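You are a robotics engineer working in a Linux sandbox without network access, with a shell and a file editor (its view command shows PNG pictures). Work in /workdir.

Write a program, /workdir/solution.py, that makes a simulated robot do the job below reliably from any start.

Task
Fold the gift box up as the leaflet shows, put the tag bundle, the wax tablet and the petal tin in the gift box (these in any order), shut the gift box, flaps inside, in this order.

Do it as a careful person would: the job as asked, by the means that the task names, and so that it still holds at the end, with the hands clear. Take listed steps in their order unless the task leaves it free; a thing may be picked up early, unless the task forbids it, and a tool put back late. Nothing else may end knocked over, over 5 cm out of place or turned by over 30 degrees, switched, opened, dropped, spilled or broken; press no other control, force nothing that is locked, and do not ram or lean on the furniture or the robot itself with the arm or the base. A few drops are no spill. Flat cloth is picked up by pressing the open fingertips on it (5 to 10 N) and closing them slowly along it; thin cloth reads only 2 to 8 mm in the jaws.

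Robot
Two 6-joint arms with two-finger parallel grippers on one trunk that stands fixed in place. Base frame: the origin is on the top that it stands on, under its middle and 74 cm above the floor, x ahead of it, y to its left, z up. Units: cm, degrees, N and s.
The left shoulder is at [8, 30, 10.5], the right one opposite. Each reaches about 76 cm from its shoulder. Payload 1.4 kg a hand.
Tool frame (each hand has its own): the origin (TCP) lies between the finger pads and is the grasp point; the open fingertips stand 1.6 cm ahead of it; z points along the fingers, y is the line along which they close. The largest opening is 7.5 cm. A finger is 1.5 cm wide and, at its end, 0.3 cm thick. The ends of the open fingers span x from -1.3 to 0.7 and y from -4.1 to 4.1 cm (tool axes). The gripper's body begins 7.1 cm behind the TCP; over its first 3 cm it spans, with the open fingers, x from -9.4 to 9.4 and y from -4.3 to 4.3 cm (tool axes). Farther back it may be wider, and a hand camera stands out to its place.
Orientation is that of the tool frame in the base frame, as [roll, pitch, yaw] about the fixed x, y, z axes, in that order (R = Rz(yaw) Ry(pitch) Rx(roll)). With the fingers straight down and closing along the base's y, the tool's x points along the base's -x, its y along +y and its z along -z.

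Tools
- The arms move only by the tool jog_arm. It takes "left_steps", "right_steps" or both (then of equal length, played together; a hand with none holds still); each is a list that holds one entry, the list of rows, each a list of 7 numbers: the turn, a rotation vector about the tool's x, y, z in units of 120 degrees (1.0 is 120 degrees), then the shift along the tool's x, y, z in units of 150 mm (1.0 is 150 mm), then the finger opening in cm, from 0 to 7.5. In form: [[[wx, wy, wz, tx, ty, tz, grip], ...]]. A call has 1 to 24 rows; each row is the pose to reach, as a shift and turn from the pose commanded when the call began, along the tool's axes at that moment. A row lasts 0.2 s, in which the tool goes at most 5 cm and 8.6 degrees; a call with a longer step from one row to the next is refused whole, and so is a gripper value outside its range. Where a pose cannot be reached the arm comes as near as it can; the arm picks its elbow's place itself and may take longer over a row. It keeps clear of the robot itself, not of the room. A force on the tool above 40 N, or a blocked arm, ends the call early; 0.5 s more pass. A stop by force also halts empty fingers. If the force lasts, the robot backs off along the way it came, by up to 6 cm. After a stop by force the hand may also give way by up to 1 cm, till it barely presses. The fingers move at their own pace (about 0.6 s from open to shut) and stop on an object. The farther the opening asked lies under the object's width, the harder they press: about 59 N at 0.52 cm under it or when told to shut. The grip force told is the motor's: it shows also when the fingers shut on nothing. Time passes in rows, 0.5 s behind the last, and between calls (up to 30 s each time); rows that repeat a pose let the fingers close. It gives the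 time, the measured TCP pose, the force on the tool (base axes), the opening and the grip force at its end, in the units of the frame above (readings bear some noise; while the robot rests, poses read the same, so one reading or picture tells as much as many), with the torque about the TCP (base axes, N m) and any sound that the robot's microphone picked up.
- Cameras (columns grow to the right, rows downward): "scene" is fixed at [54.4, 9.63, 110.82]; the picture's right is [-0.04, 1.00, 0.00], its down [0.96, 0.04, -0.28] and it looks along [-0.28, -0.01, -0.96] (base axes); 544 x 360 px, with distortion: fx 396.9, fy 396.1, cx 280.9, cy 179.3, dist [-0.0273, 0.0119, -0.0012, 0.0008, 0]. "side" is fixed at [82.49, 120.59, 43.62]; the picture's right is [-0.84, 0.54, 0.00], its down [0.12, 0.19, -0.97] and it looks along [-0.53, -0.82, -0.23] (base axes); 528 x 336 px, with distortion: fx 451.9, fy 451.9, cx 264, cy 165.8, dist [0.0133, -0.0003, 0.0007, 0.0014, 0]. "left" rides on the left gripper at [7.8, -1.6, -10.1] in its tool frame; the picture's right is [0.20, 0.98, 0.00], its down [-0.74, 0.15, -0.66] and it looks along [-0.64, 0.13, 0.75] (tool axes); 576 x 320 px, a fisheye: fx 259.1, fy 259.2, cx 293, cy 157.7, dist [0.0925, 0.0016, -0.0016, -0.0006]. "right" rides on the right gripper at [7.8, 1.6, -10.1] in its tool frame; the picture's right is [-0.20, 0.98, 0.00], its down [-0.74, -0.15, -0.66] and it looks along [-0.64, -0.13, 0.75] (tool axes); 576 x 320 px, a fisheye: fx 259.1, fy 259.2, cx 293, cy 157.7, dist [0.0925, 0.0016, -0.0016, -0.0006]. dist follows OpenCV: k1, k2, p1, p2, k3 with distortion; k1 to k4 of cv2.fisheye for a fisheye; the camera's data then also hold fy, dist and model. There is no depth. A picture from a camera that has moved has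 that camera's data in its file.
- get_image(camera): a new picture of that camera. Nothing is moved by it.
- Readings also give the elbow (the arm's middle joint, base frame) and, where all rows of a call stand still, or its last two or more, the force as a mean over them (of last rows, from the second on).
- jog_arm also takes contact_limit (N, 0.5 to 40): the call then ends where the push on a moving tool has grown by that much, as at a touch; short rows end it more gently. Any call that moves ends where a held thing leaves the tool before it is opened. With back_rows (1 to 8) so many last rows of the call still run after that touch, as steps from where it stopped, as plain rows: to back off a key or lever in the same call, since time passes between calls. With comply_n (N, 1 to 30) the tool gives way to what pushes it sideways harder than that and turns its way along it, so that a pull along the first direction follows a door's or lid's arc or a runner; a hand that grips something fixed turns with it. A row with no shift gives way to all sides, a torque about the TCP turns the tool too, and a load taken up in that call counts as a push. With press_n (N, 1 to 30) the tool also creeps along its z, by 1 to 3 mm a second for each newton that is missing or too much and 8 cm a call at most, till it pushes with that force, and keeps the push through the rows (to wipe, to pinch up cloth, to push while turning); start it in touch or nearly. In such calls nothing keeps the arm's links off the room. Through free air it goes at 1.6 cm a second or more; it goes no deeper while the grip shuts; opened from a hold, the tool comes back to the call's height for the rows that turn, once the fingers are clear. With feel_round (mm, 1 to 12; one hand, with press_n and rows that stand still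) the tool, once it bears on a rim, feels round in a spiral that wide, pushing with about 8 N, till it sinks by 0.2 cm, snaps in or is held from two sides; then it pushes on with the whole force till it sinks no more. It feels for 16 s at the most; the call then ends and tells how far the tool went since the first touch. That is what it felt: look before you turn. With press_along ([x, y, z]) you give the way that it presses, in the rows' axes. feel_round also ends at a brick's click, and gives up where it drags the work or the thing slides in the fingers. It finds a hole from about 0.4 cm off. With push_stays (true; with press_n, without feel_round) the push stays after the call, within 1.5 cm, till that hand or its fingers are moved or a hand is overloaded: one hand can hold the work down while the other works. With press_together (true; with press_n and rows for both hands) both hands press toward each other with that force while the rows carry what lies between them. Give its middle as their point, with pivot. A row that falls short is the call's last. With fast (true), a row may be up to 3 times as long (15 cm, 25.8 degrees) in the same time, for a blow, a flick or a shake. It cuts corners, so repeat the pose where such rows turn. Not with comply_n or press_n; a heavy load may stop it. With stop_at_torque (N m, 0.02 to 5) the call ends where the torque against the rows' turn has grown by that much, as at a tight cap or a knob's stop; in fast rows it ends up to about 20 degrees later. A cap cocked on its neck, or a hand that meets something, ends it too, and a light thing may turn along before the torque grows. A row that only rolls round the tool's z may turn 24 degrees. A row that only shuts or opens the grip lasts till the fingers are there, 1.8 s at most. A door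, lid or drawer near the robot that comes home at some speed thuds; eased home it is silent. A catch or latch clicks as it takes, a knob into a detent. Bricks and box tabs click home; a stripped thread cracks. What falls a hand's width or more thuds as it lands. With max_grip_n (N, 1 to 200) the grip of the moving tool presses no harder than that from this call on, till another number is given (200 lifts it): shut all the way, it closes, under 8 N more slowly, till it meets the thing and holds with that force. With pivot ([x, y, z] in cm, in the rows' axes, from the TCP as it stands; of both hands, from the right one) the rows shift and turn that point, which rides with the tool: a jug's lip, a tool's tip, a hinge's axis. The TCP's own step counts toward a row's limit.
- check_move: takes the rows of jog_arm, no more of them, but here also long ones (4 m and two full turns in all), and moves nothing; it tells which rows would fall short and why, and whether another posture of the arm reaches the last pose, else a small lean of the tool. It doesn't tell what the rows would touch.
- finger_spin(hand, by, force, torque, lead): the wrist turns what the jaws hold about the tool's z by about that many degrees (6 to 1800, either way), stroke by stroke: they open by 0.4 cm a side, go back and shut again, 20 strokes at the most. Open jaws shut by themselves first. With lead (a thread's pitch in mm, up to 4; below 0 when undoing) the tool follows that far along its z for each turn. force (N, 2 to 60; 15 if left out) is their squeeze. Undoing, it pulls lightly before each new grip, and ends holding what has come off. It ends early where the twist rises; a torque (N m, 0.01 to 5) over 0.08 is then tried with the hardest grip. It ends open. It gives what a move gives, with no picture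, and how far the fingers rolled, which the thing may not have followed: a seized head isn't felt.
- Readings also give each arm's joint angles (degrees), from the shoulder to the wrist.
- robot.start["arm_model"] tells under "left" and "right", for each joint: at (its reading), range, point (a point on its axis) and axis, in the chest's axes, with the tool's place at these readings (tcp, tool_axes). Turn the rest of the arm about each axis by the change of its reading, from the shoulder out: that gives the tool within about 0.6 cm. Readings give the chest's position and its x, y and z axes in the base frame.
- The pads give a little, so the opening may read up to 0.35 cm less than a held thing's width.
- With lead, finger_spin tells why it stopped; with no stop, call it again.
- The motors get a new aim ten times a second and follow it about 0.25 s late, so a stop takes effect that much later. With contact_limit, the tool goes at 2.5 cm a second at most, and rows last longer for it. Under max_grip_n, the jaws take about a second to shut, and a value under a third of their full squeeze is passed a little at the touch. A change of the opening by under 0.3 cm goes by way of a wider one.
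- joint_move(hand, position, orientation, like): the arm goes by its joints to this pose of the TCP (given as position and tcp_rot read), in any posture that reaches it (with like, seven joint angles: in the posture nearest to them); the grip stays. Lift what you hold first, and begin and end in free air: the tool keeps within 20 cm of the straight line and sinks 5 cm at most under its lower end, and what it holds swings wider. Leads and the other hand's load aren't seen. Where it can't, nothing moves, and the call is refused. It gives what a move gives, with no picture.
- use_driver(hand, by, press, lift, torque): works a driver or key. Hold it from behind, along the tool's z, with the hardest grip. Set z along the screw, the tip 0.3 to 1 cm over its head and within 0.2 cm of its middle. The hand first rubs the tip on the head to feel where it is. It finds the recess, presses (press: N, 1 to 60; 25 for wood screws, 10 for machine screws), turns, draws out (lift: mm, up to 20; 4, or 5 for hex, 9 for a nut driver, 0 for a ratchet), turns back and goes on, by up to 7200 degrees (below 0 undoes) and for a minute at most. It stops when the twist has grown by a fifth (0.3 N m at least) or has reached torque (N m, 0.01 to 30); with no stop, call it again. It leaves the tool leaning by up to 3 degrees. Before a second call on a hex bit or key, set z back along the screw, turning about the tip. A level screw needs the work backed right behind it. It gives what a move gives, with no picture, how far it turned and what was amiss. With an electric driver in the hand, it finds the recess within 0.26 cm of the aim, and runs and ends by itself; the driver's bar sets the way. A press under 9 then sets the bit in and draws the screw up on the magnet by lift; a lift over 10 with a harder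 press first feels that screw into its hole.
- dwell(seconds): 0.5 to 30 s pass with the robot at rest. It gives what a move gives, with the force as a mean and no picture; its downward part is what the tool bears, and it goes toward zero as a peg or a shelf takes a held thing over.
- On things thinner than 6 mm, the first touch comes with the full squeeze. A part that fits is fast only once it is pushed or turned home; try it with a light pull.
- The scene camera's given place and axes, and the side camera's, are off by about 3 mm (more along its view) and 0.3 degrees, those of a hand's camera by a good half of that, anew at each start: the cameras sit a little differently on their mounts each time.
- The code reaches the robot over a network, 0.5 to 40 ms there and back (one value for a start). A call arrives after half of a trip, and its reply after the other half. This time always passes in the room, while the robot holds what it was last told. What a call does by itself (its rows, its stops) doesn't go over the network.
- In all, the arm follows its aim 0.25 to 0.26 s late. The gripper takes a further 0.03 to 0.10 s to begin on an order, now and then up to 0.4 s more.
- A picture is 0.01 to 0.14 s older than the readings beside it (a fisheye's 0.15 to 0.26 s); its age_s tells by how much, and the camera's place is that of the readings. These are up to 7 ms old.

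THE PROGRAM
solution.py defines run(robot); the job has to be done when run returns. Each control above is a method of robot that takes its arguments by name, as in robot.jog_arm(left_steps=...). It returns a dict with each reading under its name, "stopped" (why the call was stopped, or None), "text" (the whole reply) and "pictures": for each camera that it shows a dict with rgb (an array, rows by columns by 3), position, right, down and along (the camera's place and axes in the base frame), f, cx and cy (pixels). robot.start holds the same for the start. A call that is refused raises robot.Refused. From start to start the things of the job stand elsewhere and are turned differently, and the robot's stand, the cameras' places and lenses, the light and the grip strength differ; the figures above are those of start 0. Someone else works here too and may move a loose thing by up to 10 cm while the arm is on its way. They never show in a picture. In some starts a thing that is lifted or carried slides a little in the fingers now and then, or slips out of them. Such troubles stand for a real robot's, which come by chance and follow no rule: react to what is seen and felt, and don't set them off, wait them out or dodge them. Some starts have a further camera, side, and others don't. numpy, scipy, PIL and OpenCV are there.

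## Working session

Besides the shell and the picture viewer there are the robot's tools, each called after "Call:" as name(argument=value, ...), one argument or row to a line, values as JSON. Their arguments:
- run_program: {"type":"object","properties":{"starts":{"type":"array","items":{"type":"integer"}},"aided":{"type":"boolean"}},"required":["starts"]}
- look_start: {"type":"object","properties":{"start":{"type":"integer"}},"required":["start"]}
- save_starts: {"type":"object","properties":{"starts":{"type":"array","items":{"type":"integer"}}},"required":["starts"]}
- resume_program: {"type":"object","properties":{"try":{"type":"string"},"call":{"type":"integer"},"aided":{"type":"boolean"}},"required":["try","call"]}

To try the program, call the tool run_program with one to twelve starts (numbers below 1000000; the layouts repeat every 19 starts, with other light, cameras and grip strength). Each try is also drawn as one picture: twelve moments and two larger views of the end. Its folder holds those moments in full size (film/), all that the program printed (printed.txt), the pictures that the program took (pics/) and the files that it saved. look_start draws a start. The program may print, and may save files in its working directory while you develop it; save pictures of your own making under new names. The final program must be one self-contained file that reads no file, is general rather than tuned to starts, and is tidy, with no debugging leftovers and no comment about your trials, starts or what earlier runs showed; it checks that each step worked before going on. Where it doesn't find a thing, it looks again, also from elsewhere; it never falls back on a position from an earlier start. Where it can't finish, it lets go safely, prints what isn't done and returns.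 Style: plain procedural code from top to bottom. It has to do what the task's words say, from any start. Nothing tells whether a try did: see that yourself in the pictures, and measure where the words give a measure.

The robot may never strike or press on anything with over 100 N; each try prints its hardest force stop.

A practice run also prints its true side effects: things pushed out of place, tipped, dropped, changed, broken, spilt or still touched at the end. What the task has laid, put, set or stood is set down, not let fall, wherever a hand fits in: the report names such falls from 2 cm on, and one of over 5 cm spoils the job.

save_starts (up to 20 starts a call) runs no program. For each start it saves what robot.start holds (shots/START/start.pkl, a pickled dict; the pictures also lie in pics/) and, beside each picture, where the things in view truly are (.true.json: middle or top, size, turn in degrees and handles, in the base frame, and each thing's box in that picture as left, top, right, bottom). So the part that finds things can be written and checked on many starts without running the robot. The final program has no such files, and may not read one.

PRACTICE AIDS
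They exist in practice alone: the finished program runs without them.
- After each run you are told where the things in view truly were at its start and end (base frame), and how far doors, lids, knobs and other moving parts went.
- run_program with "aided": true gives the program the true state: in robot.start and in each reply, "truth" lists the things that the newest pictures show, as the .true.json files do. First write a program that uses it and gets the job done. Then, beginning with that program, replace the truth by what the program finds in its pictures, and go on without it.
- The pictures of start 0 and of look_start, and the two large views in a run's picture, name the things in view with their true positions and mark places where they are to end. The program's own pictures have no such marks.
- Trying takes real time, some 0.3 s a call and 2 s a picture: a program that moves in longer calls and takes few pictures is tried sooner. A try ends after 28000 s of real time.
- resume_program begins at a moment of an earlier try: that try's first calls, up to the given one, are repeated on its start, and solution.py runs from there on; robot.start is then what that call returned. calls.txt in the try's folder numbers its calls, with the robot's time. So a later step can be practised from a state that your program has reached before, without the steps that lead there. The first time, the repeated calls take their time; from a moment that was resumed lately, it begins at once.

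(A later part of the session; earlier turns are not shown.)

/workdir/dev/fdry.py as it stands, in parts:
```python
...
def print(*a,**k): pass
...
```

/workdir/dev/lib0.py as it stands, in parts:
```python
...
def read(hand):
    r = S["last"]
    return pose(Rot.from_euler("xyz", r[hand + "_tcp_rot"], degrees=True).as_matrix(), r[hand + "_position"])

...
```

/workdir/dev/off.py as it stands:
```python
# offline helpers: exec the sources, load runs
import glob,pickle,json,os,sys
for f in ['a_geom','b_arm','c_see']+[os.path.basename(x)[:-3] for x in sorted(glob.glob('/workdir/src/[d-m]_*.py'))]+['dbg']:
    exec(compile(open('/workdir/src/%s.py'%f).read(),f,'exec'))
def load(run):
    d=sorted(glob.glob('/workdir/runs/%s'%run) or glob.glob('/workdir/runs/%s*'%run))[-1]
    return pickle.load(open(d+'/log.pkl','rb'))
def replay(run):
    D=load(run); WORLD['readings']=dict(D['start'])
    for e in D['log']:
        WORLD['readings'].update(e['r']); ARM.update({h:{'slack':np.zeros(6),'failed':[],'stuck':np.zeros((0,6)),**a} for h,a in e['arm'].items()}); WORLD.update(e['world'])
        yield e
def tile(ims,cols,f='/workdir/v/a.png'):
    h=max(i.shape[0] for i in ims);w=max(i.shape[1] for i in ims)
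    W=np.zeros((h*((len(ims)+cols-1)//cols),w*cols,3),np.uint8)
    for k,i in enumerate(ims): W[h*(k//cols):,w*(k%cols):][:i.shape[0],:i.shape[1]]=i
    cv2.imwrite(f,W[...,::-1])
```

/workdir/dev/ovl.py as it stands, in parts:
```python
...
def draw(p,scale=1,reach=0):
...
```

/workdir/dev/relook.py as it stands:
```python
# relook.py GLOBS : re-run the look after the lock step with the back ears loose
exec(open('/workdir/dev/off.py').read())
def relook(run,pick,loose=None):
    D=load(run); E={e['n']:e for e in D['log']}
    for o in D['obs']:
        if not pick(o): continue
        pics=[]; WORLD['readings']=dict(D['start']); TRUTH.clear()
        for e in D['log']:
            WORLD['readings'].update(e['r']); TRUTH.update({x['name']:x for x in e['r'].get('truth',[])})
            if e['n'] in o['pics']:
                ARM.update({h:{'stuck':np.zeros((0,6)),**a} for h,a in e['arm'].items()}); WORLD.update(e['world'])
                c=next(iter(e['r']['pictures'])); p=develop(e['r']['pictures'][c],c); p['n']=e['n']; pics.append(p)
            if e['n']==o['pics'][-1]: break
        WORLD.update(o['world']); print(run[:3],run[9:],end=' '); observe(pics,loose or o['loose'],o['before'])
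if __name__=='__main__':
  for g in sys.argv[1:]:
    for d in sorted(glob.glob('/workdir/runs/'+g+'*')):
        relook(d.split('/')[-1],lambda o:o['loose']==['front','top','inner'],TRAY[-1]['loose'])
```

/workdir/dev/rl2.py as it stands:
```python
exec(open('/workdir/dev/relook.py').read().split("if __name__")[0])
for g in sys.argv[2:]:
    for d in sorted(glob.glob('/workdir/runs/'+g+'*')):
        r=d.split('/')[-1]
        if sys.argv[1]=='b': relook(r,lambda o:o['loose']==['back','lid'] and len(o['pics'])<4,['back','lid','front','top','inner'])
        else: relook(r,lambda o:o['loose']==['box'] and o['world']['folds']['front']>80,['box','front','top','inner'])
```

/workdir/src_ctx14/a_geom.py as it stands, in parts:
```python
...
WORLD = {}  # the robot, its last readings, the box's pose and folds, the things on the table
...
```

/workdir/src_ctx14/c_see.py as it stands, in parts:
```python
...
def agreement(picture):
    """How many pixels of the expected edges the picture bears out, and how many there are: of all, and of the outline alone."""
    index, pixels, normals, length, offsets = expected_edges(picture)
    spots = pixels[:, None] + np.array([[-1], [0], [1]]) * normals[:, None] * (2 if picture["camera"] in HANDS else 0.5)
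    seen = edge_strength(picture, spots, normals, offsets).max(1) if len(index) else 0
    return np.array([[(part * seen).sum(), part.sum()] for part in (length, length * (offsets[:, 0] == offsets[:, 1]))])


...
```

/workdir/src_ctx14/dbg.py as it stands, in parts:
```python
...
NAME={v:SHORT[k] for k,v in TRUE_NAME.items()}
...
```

```bash
cd /workdir; export OMP_NUM_THREADS=1 OPENBLAS_NUM_THREADS=1; for d in runs/076_*; do grep -q FAILED $d/diag.txt || continue; case $d in *107|*102) continue;; esac; echo == $d; grep -B4 FAILED $d/diag.txt | cut -c1-200; done; cut -c1-200 /tmp/b.txt | sed 's/sl[lr]([^)]*)//g'
```

```text
== runs/076_start100
PLAN move the wax tablet aside 1.37 | r az-2 dip90 cam178 | l az-6 dip71 cam177 joints 1.5 | gap 27.4
[41] see wax 0.98 slr(-0.0 -0.0 -0.0) ERR box(0.07 -0.02 0.0) wax(-3.4 0.6 3)
[42]   2: | r tip(5.0 -20.0 0.3) d(-0.2 -0.0 -0.1) F(1 -1 3) w6.30
[43]   3: | r tip(5.2 -20.1 0.4) d(-0.0 -0.1 0.0) F(-5 -3 -2) w2.60
   FAILED
--
[265]   13: S+=88 S-=88 WT=70 IW=110 | r tip(5.9 -0.3 1.7) d(-0.1 -0.2 0.5) F(-6 -6 -1) w0.89
[266]   14: | r tip(5.8 -0.2 1.7) d(0.2 -0.1 0.5) F(5 1 9) w0.89
[267]   15: | r tip(6.0 -0.4 1.7) d(-0.3 -0.4 0.5) F(-8 -7 0) w0.89
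[268]   16: box(-0.1 0.1 -0.2) FW=90 IW=108 | r tip(5.9 -0.3 1.3) d(-0.1 -0.1 0.1) F(1 -1 2) w2.23
   FAILED
== runs/076_start109
[270]   13: S+=88 S-=88 WT=69 IW=111 | l tip(5.9 0.2 1.6) d(0.0 0.2 0.4) F(-7 7 0) w0.86
[271]   14: | l tip(5.8 0.2 1.6) d(0.3 0.1 0.4) F(6 -1 8) w0.86
[272]   15: | l tip(6.0 0.4 1.6) d(-0.3 0.3 0.4) F(-8 8 1) w0.86
[273]   16: FW=90 IW=108 | l tip(5.7 0.1 1.2) d(-0.1 0.1 0.0) F(3 -1 1) w2.24
   FAILED
== runs/076_start95
PLAN put the tag bundle in 2.15 | r az112 dip90 cam-68 itself 0.2 fingers 1.5 | l az120 dip64 cam-57 joints 1.3 | gap 17.4
[429] see tag 0.93 slr(-0.1 -0.0 0.1) ERR box(-0.09 -0.11 0.2) tag(-0.1 0.1 -1)
   [430] right hand short: row 7 (row 7: the arm would meet the robot's body; short by 0.9 cm and 1.0 degrees)
[430]   2: | r tip(18.7 -0.2 0.6) d(0.0 0.0 0.0) F(-1 1 2)
   FAILED
== runs/076_start98
PLAN get the petal tin into the open 2.25 | l az-76 dip75 cam104 itself 0.3 | r az106 dip72 cam-79 | gap 27.3
[506] see pet 0.88 sll(0.0 0.0 0.0) ERR box(-0.16 0.17 -0.1) pet(0.5 0.0 7)
   [507] left hand short: row 8 (row 8: the arm would meet the robot's body; short by 0.4 cm and 0.0 degrees)
[507]   2: box(0.2 -0.2 0.1) | l tip(-19.3 -25.1 0.7) d(0.0 0.0 0.0) F(2 -1 2) w7.11
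   FAILED
```

```bash
cd /workdir; export OMP_NUM_THREADS=1 OPENBLAS_NUM_THREADS=1; for d in runs/07[36]_*; do awk '/^PLAN lock the inner wall [0-9]/{f=1; printf "\n%s ", substr(FILENAME,6,13)} f&&/  (1[2-9]|2[0-9]|3[0-6]):/{printf "%s%s ", $2, $NF} f&&/click/{printf "C "} f&&/FAILED/{printf "FAILED "} /after lock/{f=0}' $d/diag.txt; done | cut -c1-330; echo; for d in runs/073_*; do grep -A4 "PLAN move the box" $d/diag.txt | grep -B4 FAILED | cut -c1-170; done; awk '/PLAN lock the inner/{f=1} f' runs/076_start100/diag.txt | sed -n 14,50p | cut -c1-180
```

```text
073_start73/d 12:w1.85 13:w0.87 14:w0.87 15:w0.87 16:w0.96 C 17:w0.95 18:w0.95 19:w0.95 
073_start74/d 12:w1.91 13:w0.86 14:w0.86 15:w0.86 16:w0.95 C 17:w0.95 18:w0.94 19:w0.94 
073_start75/d 12:w1.99 13:w0.83 14:w0.83 15:w0.83 16:w0.97 17:w1.02 18:w0.94 19:w0.94 20:w2.44 21:w1.84 22:w0.86 23:w0.86 24:w0.86 25:w0.86 C 26:w0.96 27:w0.95 28:w0.95 
073_start78/d 12:w2.01 13:w0.87 14:w0.87 15:w0.88 16:w1.47 C 17:w0.95 18:w0.94 19:w0.94 
073_start79/d 12:w1.92 13:w0.88 14:w0.88 15:w0.88 16:w0.99 C 17:w0.90 FAILED 
073_start80/d 12:w1.71 13:w0.87 14:w0.87 15:w0.87 16:w1.00 17:w1.02 18:w1.02 19:w1.02 20:w2.43 21:w1.80 22:w0.85 23:w0.85 24:w0.85 25:w0.93 C 26:w0.90 27:w0.90 28:w0.90 
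073_start82/d 12:w1.88 13:w0.84 14:w0.84 15:w0.84 16:w0.90 C 17:w1.04 18:w0.91 19:w0.91 
073_start86/d 12:w1.89 13:w0.84 14:w0.84 15:w0.84 16:w1.00 C 17:w0.93 18:w0.93 19:w0.93 
073_start87/d 12:w2.11 13:w0.95 14:w0.89 15:w0.89 16:w0.89 17:w0.89 18:w0.89 19:w0.89 20:w2.40 21:w1.80 22:w0.89 23:w0.89 24:w0.89 25:w0.96 C 26:w0.95 27:w0.96 28:w0.95 
073_start88/d 12:w1.91 13:w0.87 14:w0.87 15:w0.87 16:w1.00 17:w1.00 C 18:w0.94 19:w0.93 
073_start89/d 12:w1.86 13:w0.88 14:w0.88 15:w0.88 16:w0.84 17:w1.21 18:w0.92 19:w1.05 20:w2.44 21:w1.82 22:w0.89 23:w0.89 24:w0.89 25:w1.53 C 26:w1.04 27:w0.95 28:w0.96 
073_start91/d 12:w1.94 13:w0.91 14:w0.92 15:w0.92 16:w1.01 C 17:w0.96 18:w0.96 19:w0.96 
076_start100/ 12:w2.03 13:w0.89 14:w0.89 15:w0.89 16:w2.23 FAILED 
076_start101/ 12:w2.06 13:w0.85 14:w0.85 15:w0.85 16:w0.92 C 17:w0.93 18:w0.92 19:w0.92 
076_start102/ 12:w1.87 13:w0.88 14:w0.88 15:w0.88 16:w1.18 C 17:w0.94 18:w0.93 19:w0.93 
076_start103/ 12:w2.03 13:w0.92 14:w0.86 15:w0.86 16:w0.86 17:w1.03 18:w1.07 19:w1.03 20:w2.45 21:w1.84 22:w0.86 23:w0.86 24:w0.86 25:w1.14 26:w0.92 27:w0.92 28:w0.92 29:w1.51 30:w1.51 31:w0.87 32:w0.87 33:w0.87 34:w0.87 C 35:w0.87 36:w0.87 
076_start104/ 12:w1.93 13:w0.88 14:w0.88 15:w0.88 16:w0.88 17:w0.95 18:w0.94 19:w0.94 20:w2.42 21:w1.83 C 22:w0.89 
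076_start107/ 12:w1.70 13:w0.85 14:w0.85 15:w0.85 16:w1.26 17:w1.12 18:w1.04 19:w0.94 20:w2.46 21:w1.82 22:w0.89 23:w0.89 24:w0.89 25:w0.90 C 26:w0.90 27:w0.89 28:w0.92 
076_start109/ 12:w1.92 13:w0.86 14:w0.86 15:w0.86 16:w2.24 FAILED 
076_start109/ 12:w2.08 13:w0.87 14:w0.87 15:w0.87 16:w1.26 17:w1.11 18:w0.94 19:w0.94 20:w2.33 21:w1.77 22:w0.85 23:w0.85 24:w0.85 25:w0.97 C 26:w0.98 27:w0.97 28:w0.97 
076_start95/d 12:w1.71 13:w0.84 14:w0.84 15:w0.84 16:w0.97 17:w0.98 C 18:w0.93 19:w0.93 
076_start96/d 12:w2.02 13:w0.90 14:w0.90 15:w0.89 16:w1.06 17:w1.06 18:w1.04 19:w1.02 20:w2.37 21:w1.82 22:w0.86 23:w0.86 24:w0.86 25:w1.00 26:w0.98 27:w0.97 28:w0.96 29:w1.46 30:w1.46 31:w0.88 C 32:w0.97 33:w0.97 34:w0.93 35:w0.93 36:w0.93 
076_start97/d 12:w1.70 13:w0.83 14:w0.83 15:w0.83 16:w1.25 C 17:w0.94 18:w0.93 19:w0.93 
076_start98/d 12:w1.99 13:w0.86 14:w0.84 15:w0.84 16:w0.96 17:w1.01 C 18:w0.95 19:w0.89 
076_start99/d 12:w1.76 13:w0.90 14:w0.90 15:w0.90 C 16:w0.95 17:w0.93 18:w0.94 19:w0.94 

PLAN move the box within reach 0.77 | r az90 dip90 cam-90 things 0.9 | l az121 dip67 cam-56 joints 1.5 | gap 24.4
[503] see  0.94 slr(0.0 0.1 0.1) ERR box(-0.05 0.32 -0.1)
[504]   2: box(-0.1 -0.3 -0.1) FW=90 | r tip(5.1 0.6 4.4) d(-0.9 0.3 2.1) F(1 3 20) w2.15
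[505]   3: box(-0.7 -0.5 -0.0) BW=36 | r tip(5.9 0.6 4.3) d(-0.7 0.1 2.0) F(-0 2 20) w0.54
   FAILED
--
PLAN move the box within reach 0.41 | r az90 dip90 cam-90 | l az121 dip67 cam-55 joints 1.5 | gap 25.9
[531] see  0.93 slr(0.0 0.1 0.0) ERR box(0.02 0.30 -0.1)
[532]   2: box(-0.0 -0.3 0.1) BE-=84 | r tip(5.2 0.7 4.3) d(-0.7 0.4 2.0) F(1 2 20) w2.15
[533]   3: box(-0.3 -0.4 -0.2) FW=90 | r tip(5.9 0.7 4.3) d(-0.3 0.3 2.0) F(1 3 20) w0.51
   FAILED
--
PLAN move the box within reach 0.61 | r az90 dip90 cam-90 | l az122 dip67 cam-55 joints 1.5 | gap 14.6
[566] see  0.94 slr(0.0 0.1 -0.0) ERR box(-0.01 0.26 0.2)
[567]   2: box(0.0 -0.3 -0.2) FW=90 | r tip(5.2 0.7 4.3) d(-0.7 0.4 2.0) F(0 3 18) w2.24
[568]   3: box(-0.6 -0.5 0.0) | r tip(5.9 0.7 4.3) d(-0.6 0.2 2.0) F(0 3 17) w0.52
   FAILED
[267]   15: | r tip(6.0 -0.4 1.7) d(-0.3 -0.4 0.5) F(-8 -7 0) w0.89
[268]   16: box(-0.1 0.1 -0.2) FW=90 IW=108 | r tip(5.9 -0.3 1.3) d(-0.1 -0.1 0.1) F(1 -1 2) w2.23
   FAILED
[279] see FW,WT,IW,BE+,BE- 0.98 FW=89 WT=87 IW=92 BE+=83 BE-=83 slr(-0.1 0.1 0.4) sll(0.1 0.1 -0.0) ERR box(-0.02 -0.05 -0.1) WT 87/76 IW 92/103
[279] after lock the inner wall: FE+=90 FE-=90 BE+=82 BE-=82 S+=88 S-=88 FW=90 WT=76 IW=103
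PLAN press the tabs home 1.24 | r az90 dip78 cam180 | l az-18 dip50 cam80 | gap 2.8
[284] see  0.98 slr(0.0 -0.1 0.1) sll(0.1 0.0 0.1) ERR box(0.03 -0.04 0.2) WT 87/76 IW 92/103 wax(-1.1 0.3 40)
[286]   2: | r tip(5.6 -2.2 5.9) d(-0.2 -0.1 -0.1) F(1 -0 2)
[287]   3: | r tip(5.6 -2.2 4.7) d(-0.1 -0.1 0.1) F(1 -0 2)
   [288] heard: click, click
[288]   4: WT=90 IW=89 | r tip(5.4 -2.5 3.6) d(-0.4 -0.4 -0.9) F(-0 0 26)
[289]   5: | r tip(5.8 -2.3 4.4) d(-0.0 -0.2 -0.2) F(-0 -0 -2)
[290]   6: | r tip(5.9 -2.0 7.8) d(0.1 0.1 -0.2) F(0 0 -2)
[296] see FW,WT,IW 0.98 FW=89 WT=87 IW=92 slr(0.0 0.0 0.3) sll(0.1 -0.1 0.2) ERR box(0.06 -0.03 0.1)
[296] after press the tabs home: FE+=90 FE-=90 BE+=82 BE-=82 S+=89 S-=89 FW=89 WT=90 IW=89
PLAN raise the back wall 1.95 | l az-90 dip60 cam90 | r az2 dip73 cam178 joints 1.2 | gap 20.9
[299] see  0.98 sll(0.0 0.1 0.1) ERR box(0.08 -0.09 -0.1)
[300]   2: | l tip(5.8 -0.1 2.2) d(-0.1 -0.0 -0.1) F(2 1 3) w2.21
[301]   3: IW=91 | l tip(6.0 0.0 2.2) d(0.0 0.1 -0.1) F(-4 3 -0) w0.87
[302]   8: box(-3.9 -1.2 -3.7) tilt74 BE+=88 BE-=88 FW=91 BW=74 | l tip(-0.5 0.1 12.3) d(-0.8 -1.1 -0.2) F(-3 -0 13) w0.96
[304]   13: box(0.0 -0.2 0.1) BE+=84 BE-=84 FW=89 WT=86 IW=94 BW=37 | l tip(6.0 0.1 2.3) d(0.1 -0.1 0.1) F(-7 2 -1) w0.86
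[305]   14: box(0.0 -0.2 0.1) | l tip(6.0 0.1 2.4) d(0.1 -0.1 0.1) F(-4 2 -1) w2.76
[306]   15: box(0.0 -0.2 0.1) | l tip(6.0 0.2 7.9) d(0.1 -0.0 -0.4) F(-0 -1 -4) w2.76
[309] see BW,LID 0.98 BW=37 LID=1 sll(-0.2 0.2 -0.4) ERR box(0.02 -0.10 0.0)
[309] after raise the back wall: FE+=90 FE-=90 BE+=84 BE-=84 S+=89 S-=89 FW=89 WT=86 IW=93
PLAN press the tabs home 1.34 | r az90 dip66 cam180 | l az-94 dip62 cam86 | gap 3.0
[314] see  0.99 slr(0.0 -0.1 0.2) sll(0.0 0.0 0.1) ERR box(0.05 -0.05 0.1)
[316]   2: | r tip(5.6 -2.1 5.9) d(-0.2 -0.1 -0.0) F(-0 -1 2)
[317]   3: | r tip(5.7 -2.2 4.7) d(-0.1 -0.2 0.1) F(-0 -0 3)
[318]   4: FW=91 WT=90 IW=89 | r tip(5.0 -2.5 3.3) d(-0.8 -0.5 -1.2) F(2 -1 27)
[319]   5: FW=89 | r tip(5.7 -2.3 4.4) d(-0.1 -0.3 -0.2) F(-1 -1 -3)
[320]   6: | r tip(6.0 -1.9 7.8) d(0.1 0.1 -0.2) F(1 1 -2)
[326] see FW,WT,IW 0.98 FW=89 WT=87 IW=92 slr(0.1 0.0 0.4) sll(-0.0 0.1 -0.2) ERR box(0.03 -0.07 -0.1)
[326] after press the tabs home: FE+=90 FE-=90 BE+=84 BE-=84 S+=89 S-=89 FW=89 WT=90 IW=89
PLAN turn a wing in inf
   rehearse [23. -9.] -90 [0.2] [0.7 0.6 1. ]
PLAN move the box within reach 0.52 | r az90 dip75 cam-90 | l az-4 dip71 cam179 joints 1.5 | gap 17.8
```

```bash
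cd /workdir; export OMP_NUM_THREADS=1 OPENBLAS_NUM_THREADS=1; (python3 -u dev/rl2.py b 073 > /tmp/b2.txt 2>&1 &) ; timeout 500 python3 -u dev/rl2.py b 076 > /tmp/b.txt 2>&1; sleep 20; cat /tmp/b.txt /tmp/b2.txt | cut -c1-200 | sed 's/sl[lr]([^)]*)//g'
```

```text
076 100 [309] see BW,LID,FW,WT,IW 0.98 BW=36 LID=1 FW=89 WT=87 IW=92  ERR box(0.01 -0.09 0.1)
076 100 [546] see BW,LID,FW,WT,IW 0.91 BW=86 LID=89 FW=89 WT=87 IW=92 moved(0.4 0.3 0.0)   ERR box(0.06 -0.07 -0.1) BE+ 84/89
076 101 [337] see BW,LID,FW,WT,IW 0.97 BW=43 LID=0 FW=89 WT=87 IW=92  ERR box(0.01 -0.29 -0.3)
076 101    share 0.76
   share 0.77
   share 0.46
[565] see BW,LID,FW,WT,IW 0.76 BW=86 LID=84 FW=89 WT=87 IW=92   ERR box(0.15 -0.03 -0.1) BE+ 84/89 LID 84/93
076 102 [337] see BW,LID,FW,WT,IW 0.93 BW=-0 LID=11 FW=54 WT=58 IW=91 moved(0.5 0.3 -1.8)  ERR box(0.19 -0.08 -0.1) FE+ 90/84 FE- 90/84 IW 91/62
076 102    share 0.00
   share 0.21
   share 0.19
   share 0.20
[348] see UNSEEN BW,LID,FW,WT,IW 0.00 BW=25 LID=-0 FW=55 WT=83 IW=92  ERR box(21.07 -4.50 101.5)
076 103 [324] see BW,LID,FW,WT,IW 0.96 BW=34 LID=0 FW=89 WT=87 IW=92  ERR box(0.03 0.06 0.0) WT 87/80 IW 92/99
076 103 [550] see BW,LID,FW,WT,IW 0.91 BW=85 LID=88 FW=89 WT=87 IW=92   ERR box(-0.03 -0.22 -0.3) LID 88/93
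076 104 [320] see BW,LID,FW,WT,IW 0.98 BW=36 LID=1 FW=89 WT=87 IW=92  ERR box(0.05 -0.23 0.1)
076 104 [537] see BW,LID,FW,WT,IW 0.97 BW=86 LID=92 FW=89 WT=87 IW=92 moved(1.0 0.5 0.9)   ERR box(0.17 0.05 0.2) BE+ 83/89
076 107 [342] see BW,LID,FW,WT,IW 0.97 BW=42 LID=0 FW=89 WT=87 IW=92  ERR box(0.21 -0.03 0.2)
076 109 [357] see BW,LID,FW,WT,IW 0.95 BW=36 LID=1 FW=89 WT=87 IW=92  ERR box(0.09 -0.07 0.3)
076 109 [604] see BW,LID,FW,WT,IW 0.94 BW=84 LID=93 FW=89 WT=87 IW=92   ERR box(0.15 -0.03 -0.3) BE+ 82/89
076 95 [300] see BW,LID,FW,WT,IW 0.98 BW=43 LID=-1 FW=89 WT=87 IW=92  ERR box(-0.18 0.15 0.1)
076 95 [570] see BW,LID,FW,WT,IW 0.93 BW=84 LID=93 FW=89 WT=87 IW=92   ERR box(0.06 -0.16 -0.4) BE+ 84/89 BE- 82/89
076 96 [341] see BW,LID,FW,WT,IW 0.98 BW=42 LID=0 FW=89 WT=87 IW=92  ERR box(0.08 -0.15 -0.2) WT 87/78 IW 92/101
076 96 [543] see BW,LID,FW,WT,IW 0.96 BW=84 LID=91 FW=89 WT=87 IW=92 moved(1.5 -0.6 0.3)   ERR box(-0.29 0.04 -0.4) W- 82/87 BE- 83/89 tag(-0.7 0.1 0)
076 97 [327] see BW,LID,FW,WT,IW 0.95 BW=34 LID=0 FW=89 WT=87 IW=92  ERR box(0.14 -0.02 0.1)
076 97    share 0.80
   share 0.81
   share 0.45
[562] see BW,LID,FW,WT,IW 0.80 BW=90 LID=80 FW=89 WT=87 IW=92 moved(0.8 0.1 0.2)   ERR box(0.06 -0.14 0.2) BE+ 83/89 LID 80/93
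076 98 [344] see BW,LID,FW,WT,IW 0.98 BW=42 LID=1 FW=89 WT=87 IW=92  ERR box(0.13 0.04 0.1)
076 98 [626] see BW,LID,FW,WT,IW 0.96 BW=82 LID=96 FW=89 WT=87 IW=92 moved(0.7 0.3 0.9)   ERR box(-0.07 0.05 -0.0) BW 82/87
076 99 [341] see BW,LID,FW,WT,IW 0.93 BW=41 LID=-1 FW=89 WT=87 IW=92  ERR box(0.02 0.03 -0.2)
076 99 [563] see BW,LID,FW,WT,IW 0.98 BW=86 LID=89 FW=89 WT=87 IW=92   ERR box(0.09 -0.07 0.2) BE+ 83/89
073 73 [332] see BW,LID,FW,WT,IW 0.98 BW=41 LID=4 FW=89 WT=87 IW=92  ERR box(0.16 -0.03 -0.3) WT 87/81 IW 92/98
073 73 [623] see BW,LID,FW,WT,IW 0.92 BW=86 LID=88 FW=89 WT=87 IW=92   ERR box(-0.08 0.04 -0.2) LID 88/93 BE+ 84/89 tag(0.8 0.7 -15) wax(-0.1 -1.3 -3) pet(-1.1 0.5 -26
073 74 [321] see BW,LID,FW,WT,IW 0.99 BW=41 LID=1 FW=89 WT=87 IW=92  ERR box(0.16 -0.09 -0.2)
073 74    share 0.62
   share 0.49
[576] see BW,LID,FW,WT,IW 0.87 BW=83 LID=85 FW=89 WT=87 IW=92 moved(3.3 -0.1 -2.7)   ERR box(0.23 -0.04 -0.0) FLAP 63/90 BE+ 83/89
073 75 [339] see BW,LID,FW,WT,IW 0.97 BW=42 LID=1 FW=89 WT=87 IW=92 moved(0.4 -0.4 0.2)  ERR box(0.06 -0.23 -0.0) WT 87/82 IW 92/97 wax(12.6 5.6 153)
073 75    share 0.60
   share 0.49
   share 0.73
[580] see BW,LID,FW,WT,IW 0.73 BW=87 LID=69 FW=89 WT=87 IW=92 moved(2.6 -0.5 -3.2)   ERR box(0.13 -0.72 -0.0) FLAP 65/91 LID 69/84 BE+ 84/89 wax(0.4 0.6 1) pet(0.6 0
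073 78 [320] see BW,LID,FW,WT,IW 0.95 BW=36 LID=0 FW=89 WT=87 IW=92  ERR box(0.15 0.06 0.1)
073 78 [626] see BW,LID,FW,WT,IW 0.90 BW=86 LID=92 FW=89 WT=87 IW=92   ERR box(-0.02 0.07 0.2) BE- 84/89
073 80 [334] see BW,LID,FW,WT,IW 0.99 BW=43 LID=1 FW=89 WT=87 IW=92  ERR box(0.17 -0.15 0.1) wax(0.1 -0.9 -159)
073 80 [645] see BW,LID,FW,WT,IW 0.86 BW=88 LID=83 FW=89 WT=87 IW=92 moved(1.3 0.1 0.3)   ERR box(-0.16 -0.02 0.4)
073 82 [307] see BW,LID,FW,WT,IW 0.97 BW=42 LID=2 FW=89 WT=87 IW=92  ERR box(0.03 -0.08 -0.2)
073 82 [556] see BW,LID,FW,WT,IW 0.95 BW=88 LID=83 FW=89 WT=87 IW=92 moved(0.9 0.3 -0.5)   ERR box(-0.21 -0.12 0.2) BE+ 84/89
073 86 [304] see BW,LID,FW,WT,IW 0.98 BW=44 LID=2 FW=89 WT=87 IW=92  ERR box(-0.02 -0.32 -0.4) WT 87/80 IW 92/99
073 86 [614] see BW,LID,FW,WT,IW 0.90 BW=85 LID=87 FW=89 WT=87 IW=92   ERR box(0.31 -0.01 0.4) BE+ 84/89
073 87 [327] see BW,LID,FW,WT,IW 0.98 BW=43 LID=2 FW=89 WT=87 IW=92  ERR box(-0.06 -0.18 -0.4) WT 87/78 IW 92/101
073 87 [624] see BW,LID,FW,WT,IW 0.91 BW=85 LID=87 FW=89 WT=87 IW=92 moved(0.6 -0.2 0.4)   ERR box(-0.29 -0.00 0.3)
073 88 [313] see BW,LID,FW,WT,IW 0.99 BW=42 LID=2 FW=89 WT=87 IW=92  ERR box(-0.06 -0.16 0.3) WT 87/81 IW 92/98
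073 88 [577] see BW,LID,FW,WT,IW 0.95 BW=87 LID=86 FW=89 WT=87 IW=92 moved(1.6 0.6 0.4)   ERR box(0.12 0.08 0.6) LID 86/92
073 89 [341] see BW,LID,FW,WT,IW 0.98 BW=43 LID=2 FW=89 WT=87 IW=92  ERR box(0.12 -0.34 -0.2)
073 89 [550] see BW,LID,FW,WT,IW 0.94 BW=88 LID=90 FW=89 WT=87 IW=92   ERR box(-0.43 -0.21 -0.1) BE- 83/89 BE+ 84/89
073 91 [293] see BW,LID,FW,WT,IW 0.98 BW=43 LID=1 FW=89 WT=87 IW=92  ERR box(0.03 -0.07 -0.0)
073 91 [537] see BW,LID,FW,WT,IW 0.97 BW=87 LID=86 FW=89 WT=87 IW=92 moved(1.3 0.2 0.2)   ERR box(0.03 -0.02 0.2) BE+ 84/89 wax(1.5 -0.1 -1)
073 73 [332] see BW,LID,FW,WT,IW 0.98 BW=41 LID=4 FW=89 WT=87 IW=92  ERR box(0.16 -0.03 -0.3) WT 87/81 IW 92/98
073 73 [623] see BW,LID,FW,WT,IW 0.92 BW=86 LID=88 FW=89 WT=87 IW=92   ERR box(-0.08 0.04 -0.2) LID 88/93 BE+ 84/89 tag(0.8 0.7 -15) wax(-0.1 -1.3 -3) pet(-1.1 0.5 -26
073 74 [321] see BW,LID,FW,WT,IW 0.99 BW=41 LID=1 FW=89 WT=87 IW=92  ERR box(0.16 -0.09 -0.2)
073 74    share 0.62
   share 0.49
[576] see BW,LID,FW,WT,IW 0.87 BW=83 LID=85 FW=89 WT=87 IW=92 moved(3.3 -0.1 -2.7)   ERR box(0.23 -0.04 -0.0) FLAP 63/90 BE+ 83/89
073 75 [339] see BW,LID,FW,WT,IW 0.97 BW=42 LID=1 FW=89 WT=87 IW=92 moved(0.4 -0.4 0.2)  ERR box(0.06 -0.23 -0.0) WT 87/82 IW 92/97 wax(12.6 5.6 153)
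073 75    share 0.60
   share 0.49
   share 0.73
[580] see BW,LID,FW,WT,IW 0.73 BW=87 LID=69 FW=89 WT=87 IW=92 moved(2.6 -0.5 -3.2)   ERR box(0.13 -0.72 -0.0) FLAP 65/91 LID 69/84 BE+ 84/89 wax(0.4 0.6 1) pet(0.6 0
073 78 [320] see BW,LID,FW,WT,IW 0.95 BW=36 LID=0 FW=89 WT=87 IW=92  ERR box(0.15 0.06 0.1)
073 78 [626] see BW,LID,FW,WT,IW 0.90 BW=86 LID=92 FW=89 WT=87 IW=92   ERR box(-0.02 0.07 0.2) BE- 84/89
073 80 [334] see BW,LID,FW,WT,IW 0.99 BW=43 LID=1 FW=89 WT=87 IW=92  ERR box(0.17 -0.15 0.1) wax(0.1 -0.9 -159)
073 80 [645] see BW,LID,FW,WT,IW 0.86 BW=88 LID=83 FW=89 WT=87 IW=92 moved(1.3 0.1 0.3)   ERR box(-0.16 -0.02 0.4)
073 82 [307] see BW,LID,FW,WT,IW 0.97 BW=42 LID=2 FW=89 WT=87 IW=92  ERR box(0.03 -0.08 -0.2)
073 82 [556] see BW,LID,FW,WT,IW 0.95 BW=88 LID=83 FW=89 WT=87 IW=92 moved(0.9 0.3 -0.5)   ERR box(-0.21 -0.12 0.2) BE+ 84/89
073 86 [304] see BW,LID,FW,WT,IW 0.98 BW=44 LID=2 FW=89 WT=87 IW=92  ERR box(-0.02 -0.32 -0.4) WT 87/80 IW 92/99
073 86 [614] see BW,LID,FW,WT,IW 0.90 BW=85 LID=87 FW=89 WT=87 IW=92   ERR box(0.31 -0.01 0.4) BE+ 84/89
073 87 [327] see BW,LID,FW,WT,IW 0.98 BW=43 LID=2 FW=89 WT=87 IW=92  ERR box(-0.06 -0.18 -0.4) WT 87/78 IW 92/101
073 87 [624] see BW,LID,FW,WT,IW 0.91 BW=85 LID=87 FW=89 WT=87 IW=92 moved(0.6 -0.2 0.4)   ERR box(-0.29 -0.00 0.3)
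073 88 [313] see BW,LID,FW,WT,IW 0.99 BW=42 LID=2 FW=89 WT=87 IW=92  ERR box(-0.06 -0.16 0.3) WT 87/81 IW 92/98
073 88 [577] see BW,LID,FW,WT,IW 0.95 BW=87 LID=86 FW=89 WT=87 IW=92 moved(1.6 0.6 0.4)   ERR box(0.12 0.08 0.6) LID 86/92
073 89 [341] see BW,LID,FW,WT,IW 0.98 BW=43 LID=2 FW=89 WT=87 IW=92  ERR box(0.12 -0.34 -0.2)
073 89 [550] see BW,LID,FW,WT,IW 0.94 BW=88 LID=90 FW=89 WT=87 IW=92   ERR box(-0.43 -0.21 -0.1) BE- 83/89 BE+ 84/89
073 91 [293] see BW,LID,FW,WT,IW 0.98 BW=43 LID=1 FW=89 WT=87 IW=92  ERR box(0.03 -0.07 -0.0)
073 91 [537] see BW,LID,FW,WT,IW 0.97 BW=87 LID=86 FW=89 WT=87 IW=92 moved(1.3 0.2 0.2)   ERR box(0.03 -0.02 0.2) BE+ 84/89 wax(1.5 -0.1 -1)
```

```bash
cd /workdir; for d in runs/076_*; do grep -E "see (BW,LID|LID,FLAP)" $d/diag.txt | tail -2 | sed 's/sl[lr]([^)]*)//g' | cut -c1-150; done; cat dev/lid.py | head -20; cat dev/ovl.py
```

```text
[538] see LID,FLAP 0.93 LID=86 FLAP=88 moved(0.8 0.1 -1.2)   ERR box(-0.01 -0.30 -0.4) BE- 82/89 BE+ 83/89
[546] see BW,LID 0.94 BW=86 LID=91 moved(0.5 0.3 -0.0)   ERR box(0.06 -0.08 -0.1) BE+ 84/89
[557] see LID,FLAP 0.95 LID=86 FLAP=88 moved(1.2 0.2 -0.2)   ERR box(0.05 -0.08 -0.6) BE- 82/89 BE+ 84/89
[565] see BW,LID 0.75 BW=86 LID=84   ERR box(0.15 -0.03 -0.1) BE+ 84/89 LID 84/93
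[337] see BW,LID 0.83 BW=20 LID=-13 moved(1.9 0.1 -2.8)  ERR box(1.58 -0.18 -1.2) FE+ 90/84 FE- 90/84 IW 92/62 WT 87/54 FW 89/54
[542] see LID,FLAP 0.95 LID=85 FLAP=88 moved(0.7 -0.1 -0.7)   ERR box(-0.19 -0.28 -0.4) BE- 83/89
[550] see BW,LID 0.96 BW=86 LID=92   ERR box(-0.11 -0.36 -0.2)
[529] see LID,FLAP 0.96 LID=84 FLAP=88 moved(1.0 0.4 0.4)   ERR box(0.22 0.03 -0.4) BE- 83/90 FLAP 88/94 BE+ 83/90
[537] see BW,LID 0.96 BW=86 LID=90 moved(1.0 0.5 1.0)   ERR box(0.15 0.00 0.4) BE+ 83/89
[342] see BW,LID 0.97 BW=42 LID=0  ERR box(0.21 -0.04 0.2)
[596] see LID,FLAP 0.92 LID=88 FLAP=88 moved(0.6 -0.0 0.3)   ERR box(0.04 -0.19 0.0) BE- 83/89 BE+ 80/89
[604] see BW,LID 0.93 BW=85 LID=90   ERR box(0.16 -0.37 -0.2) LID 90/95 BE+ 81/89
[561] see LID,FLAP 0.95 LID=91 FLAP=88 moved(1.1 0.0 -1.0)   ERR box(-0.01 -0.13 0.0) BE- 82/89 BE+ 84/89
[570] see BW,LID 0.92 BW=85 LID=89   ERR box(0.06 -0.16 -0.4) BE+ 84/89 BE- 82/89
[535] see LID,FLAP 0.97 LID=86 FLAP=88 moved(1.3 -0.5 0.0)   ERR box(-0.19 -0.01 -0.1) BE+ 84/90 BE- 82/90
[543] see BW,LID 0.95 BW=83 LID=92 moved(1.5 -0.6 0.4)   ERR box(-0.26 -0.02 -0.3) W- 82/87 BE- 83/89 tag(-0.7 0.0 0)
[554] see LID,FLAP 0.97 LID=86 FLAP=88 moved(0.8 0.1 -0.4)   ERR box(-0.02 -0.04 -0.0) BE- 82/90 BE+ 83/90
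[562] see BW,LID 0.97 BW=87 LID=89 moved(0.7 0.2 0.2)   ERR box(-0.01 -0.06 0.2) BE+ 84/89
[618] see LID,FLAP 0.97 LID=86 FLAP=88 moved(0.8 -0.2 -1.3)   ERR box(-0.09 -0.09 -0.3) LID 86/93 BE- 83/89
[626] see BW,LID 0.94 BW=87 LID=87 moved(0.7 0.3 0.9)   ERR box(-0.05 0.01 -0.0) LID 87/95
[555] see LID,FLAP 0.99 LID=87 FLAP=88 moved(1.3 0.4 -0.7)   ERR box(-0.01 -0.02 -0.4) BE- 81/89 BE+ 82/89
[563] see BW,LID 0.98 BW=86 LID=89   ERR box(0.08 -0.06 0.2) BE+ 83/89
# lid.py GLOBS : lid + back wall angle through the end of shutting
import glob,sys,pickle
for g in sys.argv[1:]:
  for d in sorted(glob.glob('/workdir/runs/'+g+'*')):
    try: L=pickle.load(open(d+'/log.pkl','rb'))['log']
    except Exception: continue
    out=''; last=None; t0=None; T={}; t=0
    for e in L:
        t=e['r'].get('time') or t
        T.update({x['name'][9:]:x.get('now') for x in e['r'].get('truth',[])})
        if T.get('lid',0)<10: f0=(T.get('flap') or T.get('lid flap',0),T.get('left lid wing',0),T.get('right lid wing',0))
        if T.get('lid',0)>80 and T.get('back wall',0)>70:
            v=T['lid']+T['back wall']; t0=t0 or t
            if last is None or abs(v-last)>0.7 or e is L[-1]: out+=' %d:%.0f'%(t-t0,v); last=v
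    if out: print(d[-11:].replace('start',''),'WT%.0f'%T['wall top'],'f%.0f w%.0f/%.0f'%f0,out)
# ovl.py RUN n n n : pictures with the truth model drawn
exec(open('/workdir/dev/off.py').read())
def draw(p,scale=1,reach=0):
    im=p['rgb'].copy(); im[p['clear']<0.5,2]=120
    if p['camera']=='scene':
        x,y=project(p,apply(WORLD['box'],[-4,0,0])).astype(int); o=np.array([max(0,x-144),max(0,y-80)]); im=im[o[1]:o[1]+160,o[0]:o[0]+288]; scale*=2
    else: o=np.zeros(2)
    im=cv2.resize(im,None,fx=scale,fy=scale,interpolation=cv2.INTER_CUBIC)
    index,px,n,l,off=expected_edges(p)
    for q,nn,of in zip(px,n,off):
        c=(q+nn*of[3]+0.5-o)*scale-0.5
        cv2.circle(im,tuple(np.int32(c*8)),9,(0,255,255) if of[1]>of[0] else (255,0,255),-1,cv2.LINE_AA,3)
    return im
if __name__=='__main__' and len(sys.argv)>2:
    ns=[int(a) for a in sys.argv[2:]]; ims=[]; F={}
    for e in replay(sys.argv[1]):
        F.update(true_folds())
        if e['n'] in ns:
            for c,p in e['r']['pictures'].items():
                WORLD['box']=true_box(); WORLD['folds']={**WORLD['folds'],**F}
                p=develop(p,c); ims.append(draw(p,1.4)); t=time.time(); agreement(p); print('%.4f'%(time.time()-t),end=' ')
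    tile(ims,2)
```

```bash
cd /workdir; export OMP_NUM_THREADS=1 OPENBLAS_NUM_THREADS=1; cat > dev/fin.py <<'E'
exec(open('/workdir/dev/relook.py').read().split("if __name__")[0])
exec(open('/workdir/dev/ovl.py').read().split("if __name__")[0].split("read())",1)[1])
_sf=scan_folds; IMS=[]
def scan_folds(pictures,loose,guesses):
    print('\n before',{NAME[k]:round(v) for k,v in WORLD['folds'].items()},[agreement(p).round().tolist() for p in pictures])
    if not IMS: IMS.extend(draw(p,1) for p in pictures)
    _sf(pictures,loose,guesses)
    print(' after',{NAME[k]:round(WORLD['folds'][k]) for k in loose},[agreement(p).round().tolist() for p in pictures])
_ob=observe
def observe(p,l,o):
    _ob(p,l,o); IMS.extend(draw(q,1) for q in p); print({NAME[k]:round(v) for k,v in WORLD['folds'].items()},[agreement(q).round().tolist() for q in p]); tile(IMS,3)
relook(sys.argv[1],lambda o:o['pics'][-1]==int(sys.argv[2]))
E
python3 dev/fin.py 076_start101 565
```

```text
076 101 
 before {'FW': 89, 'WT': 87, 'IW': 92, 'BW': 86, 'LID': 85, 'FLAP': 88, 'S+': 89, 'FE+': 90, 'BE+': 84, 'W+': 83, 'S-': 89, 'FE-': 90, 'BE-': 83, 'W-': 86} [[[224.0, 411.0], [224.0, 388.0]], [[155.0, 215.0], [155.0, 209.0]], [[150.0, 164.0], [150.0, 163.0]]]
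 after {'BW': 87, 'LID': 93} [[[392.0, 405.0], [375.0, 376.0]], [[205.0, 214.0], [205.0, 208.0]], [[149.0, 165.0], [149.0, 165.0]]]
   share 0.76

 before {'FW': 89, 'WT': 87, 'IW': 92, 'BW': 87, 'LID': 89, 'FLAP': 88, 'S+': 89, 'FE+': 90, 'BE+': 84, 'W+': 83, 'S-': 89, 'FE-': 90, 'BE-': 83, 'W-': 86} [[[377.0, 390.0], [377.0, 378.0]], [[192.0, 210.0], [192.0, 204.0]], [[150.0, 165.0], [150.0, 164.0]]]
 after {'BW': 87, 'LID': 93} [[[384.0, 406.0], [376.0, 376.0]], [[205.0, 215.0], [205.0, 209.0]], [[150.0, 166.0], [150.0, 165.0]]]
   share 0.76

 before {'FW': 89, 'WT': 87, 'IW': 92, 'BW': 25, 'LID': 1, 'FLAP': 70, 'S+': 89, 'FE+': 90, 'BE+': 85, 'W+': 83, 'S-': 89, 'FE-': 90, 'BE-': 83, 'W-': 86} [[[265.0, 657.0], [262.0, 413.0]], [[101.0, 423.0], [92.0, 282.0]], [[71.0, 231.0], [71.0, 200.0]]]
 after {'BW': 75, 'LID': 96} [[[288.0, 681.0], [285.0, 496.0]], [[105.0, 453.0], [105.0, 407.0]], [[83.0, 172.0], [83.0, 158.0]]]
   share 0.47
[565] see BW,LID 0.75 BW=86 LID=84 sll(-0.0 0.1 0.2) slr(-0.0 0.1 0.1) ERR box(0.15 -0.03 -0.1) BE+ 84/89 LID 84/93
{'FW': 89, 'WT': 87, 'IW': 92, 'BW': 86, 'LID': 84, 'FLAP': 88, 'S+': 89, 'FE+': 90, 'BE+': 84, 'W+': 83, 'S-': 89, 'FE-': 90, 'BE-': 83, 'W-': 86} [[[220.0, 416.0], [220.0, 394.0]], [[151.0, 215.0], [151.0, 209.0]], [[150.0, 165.0], [150.0, 163.0]]]
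```

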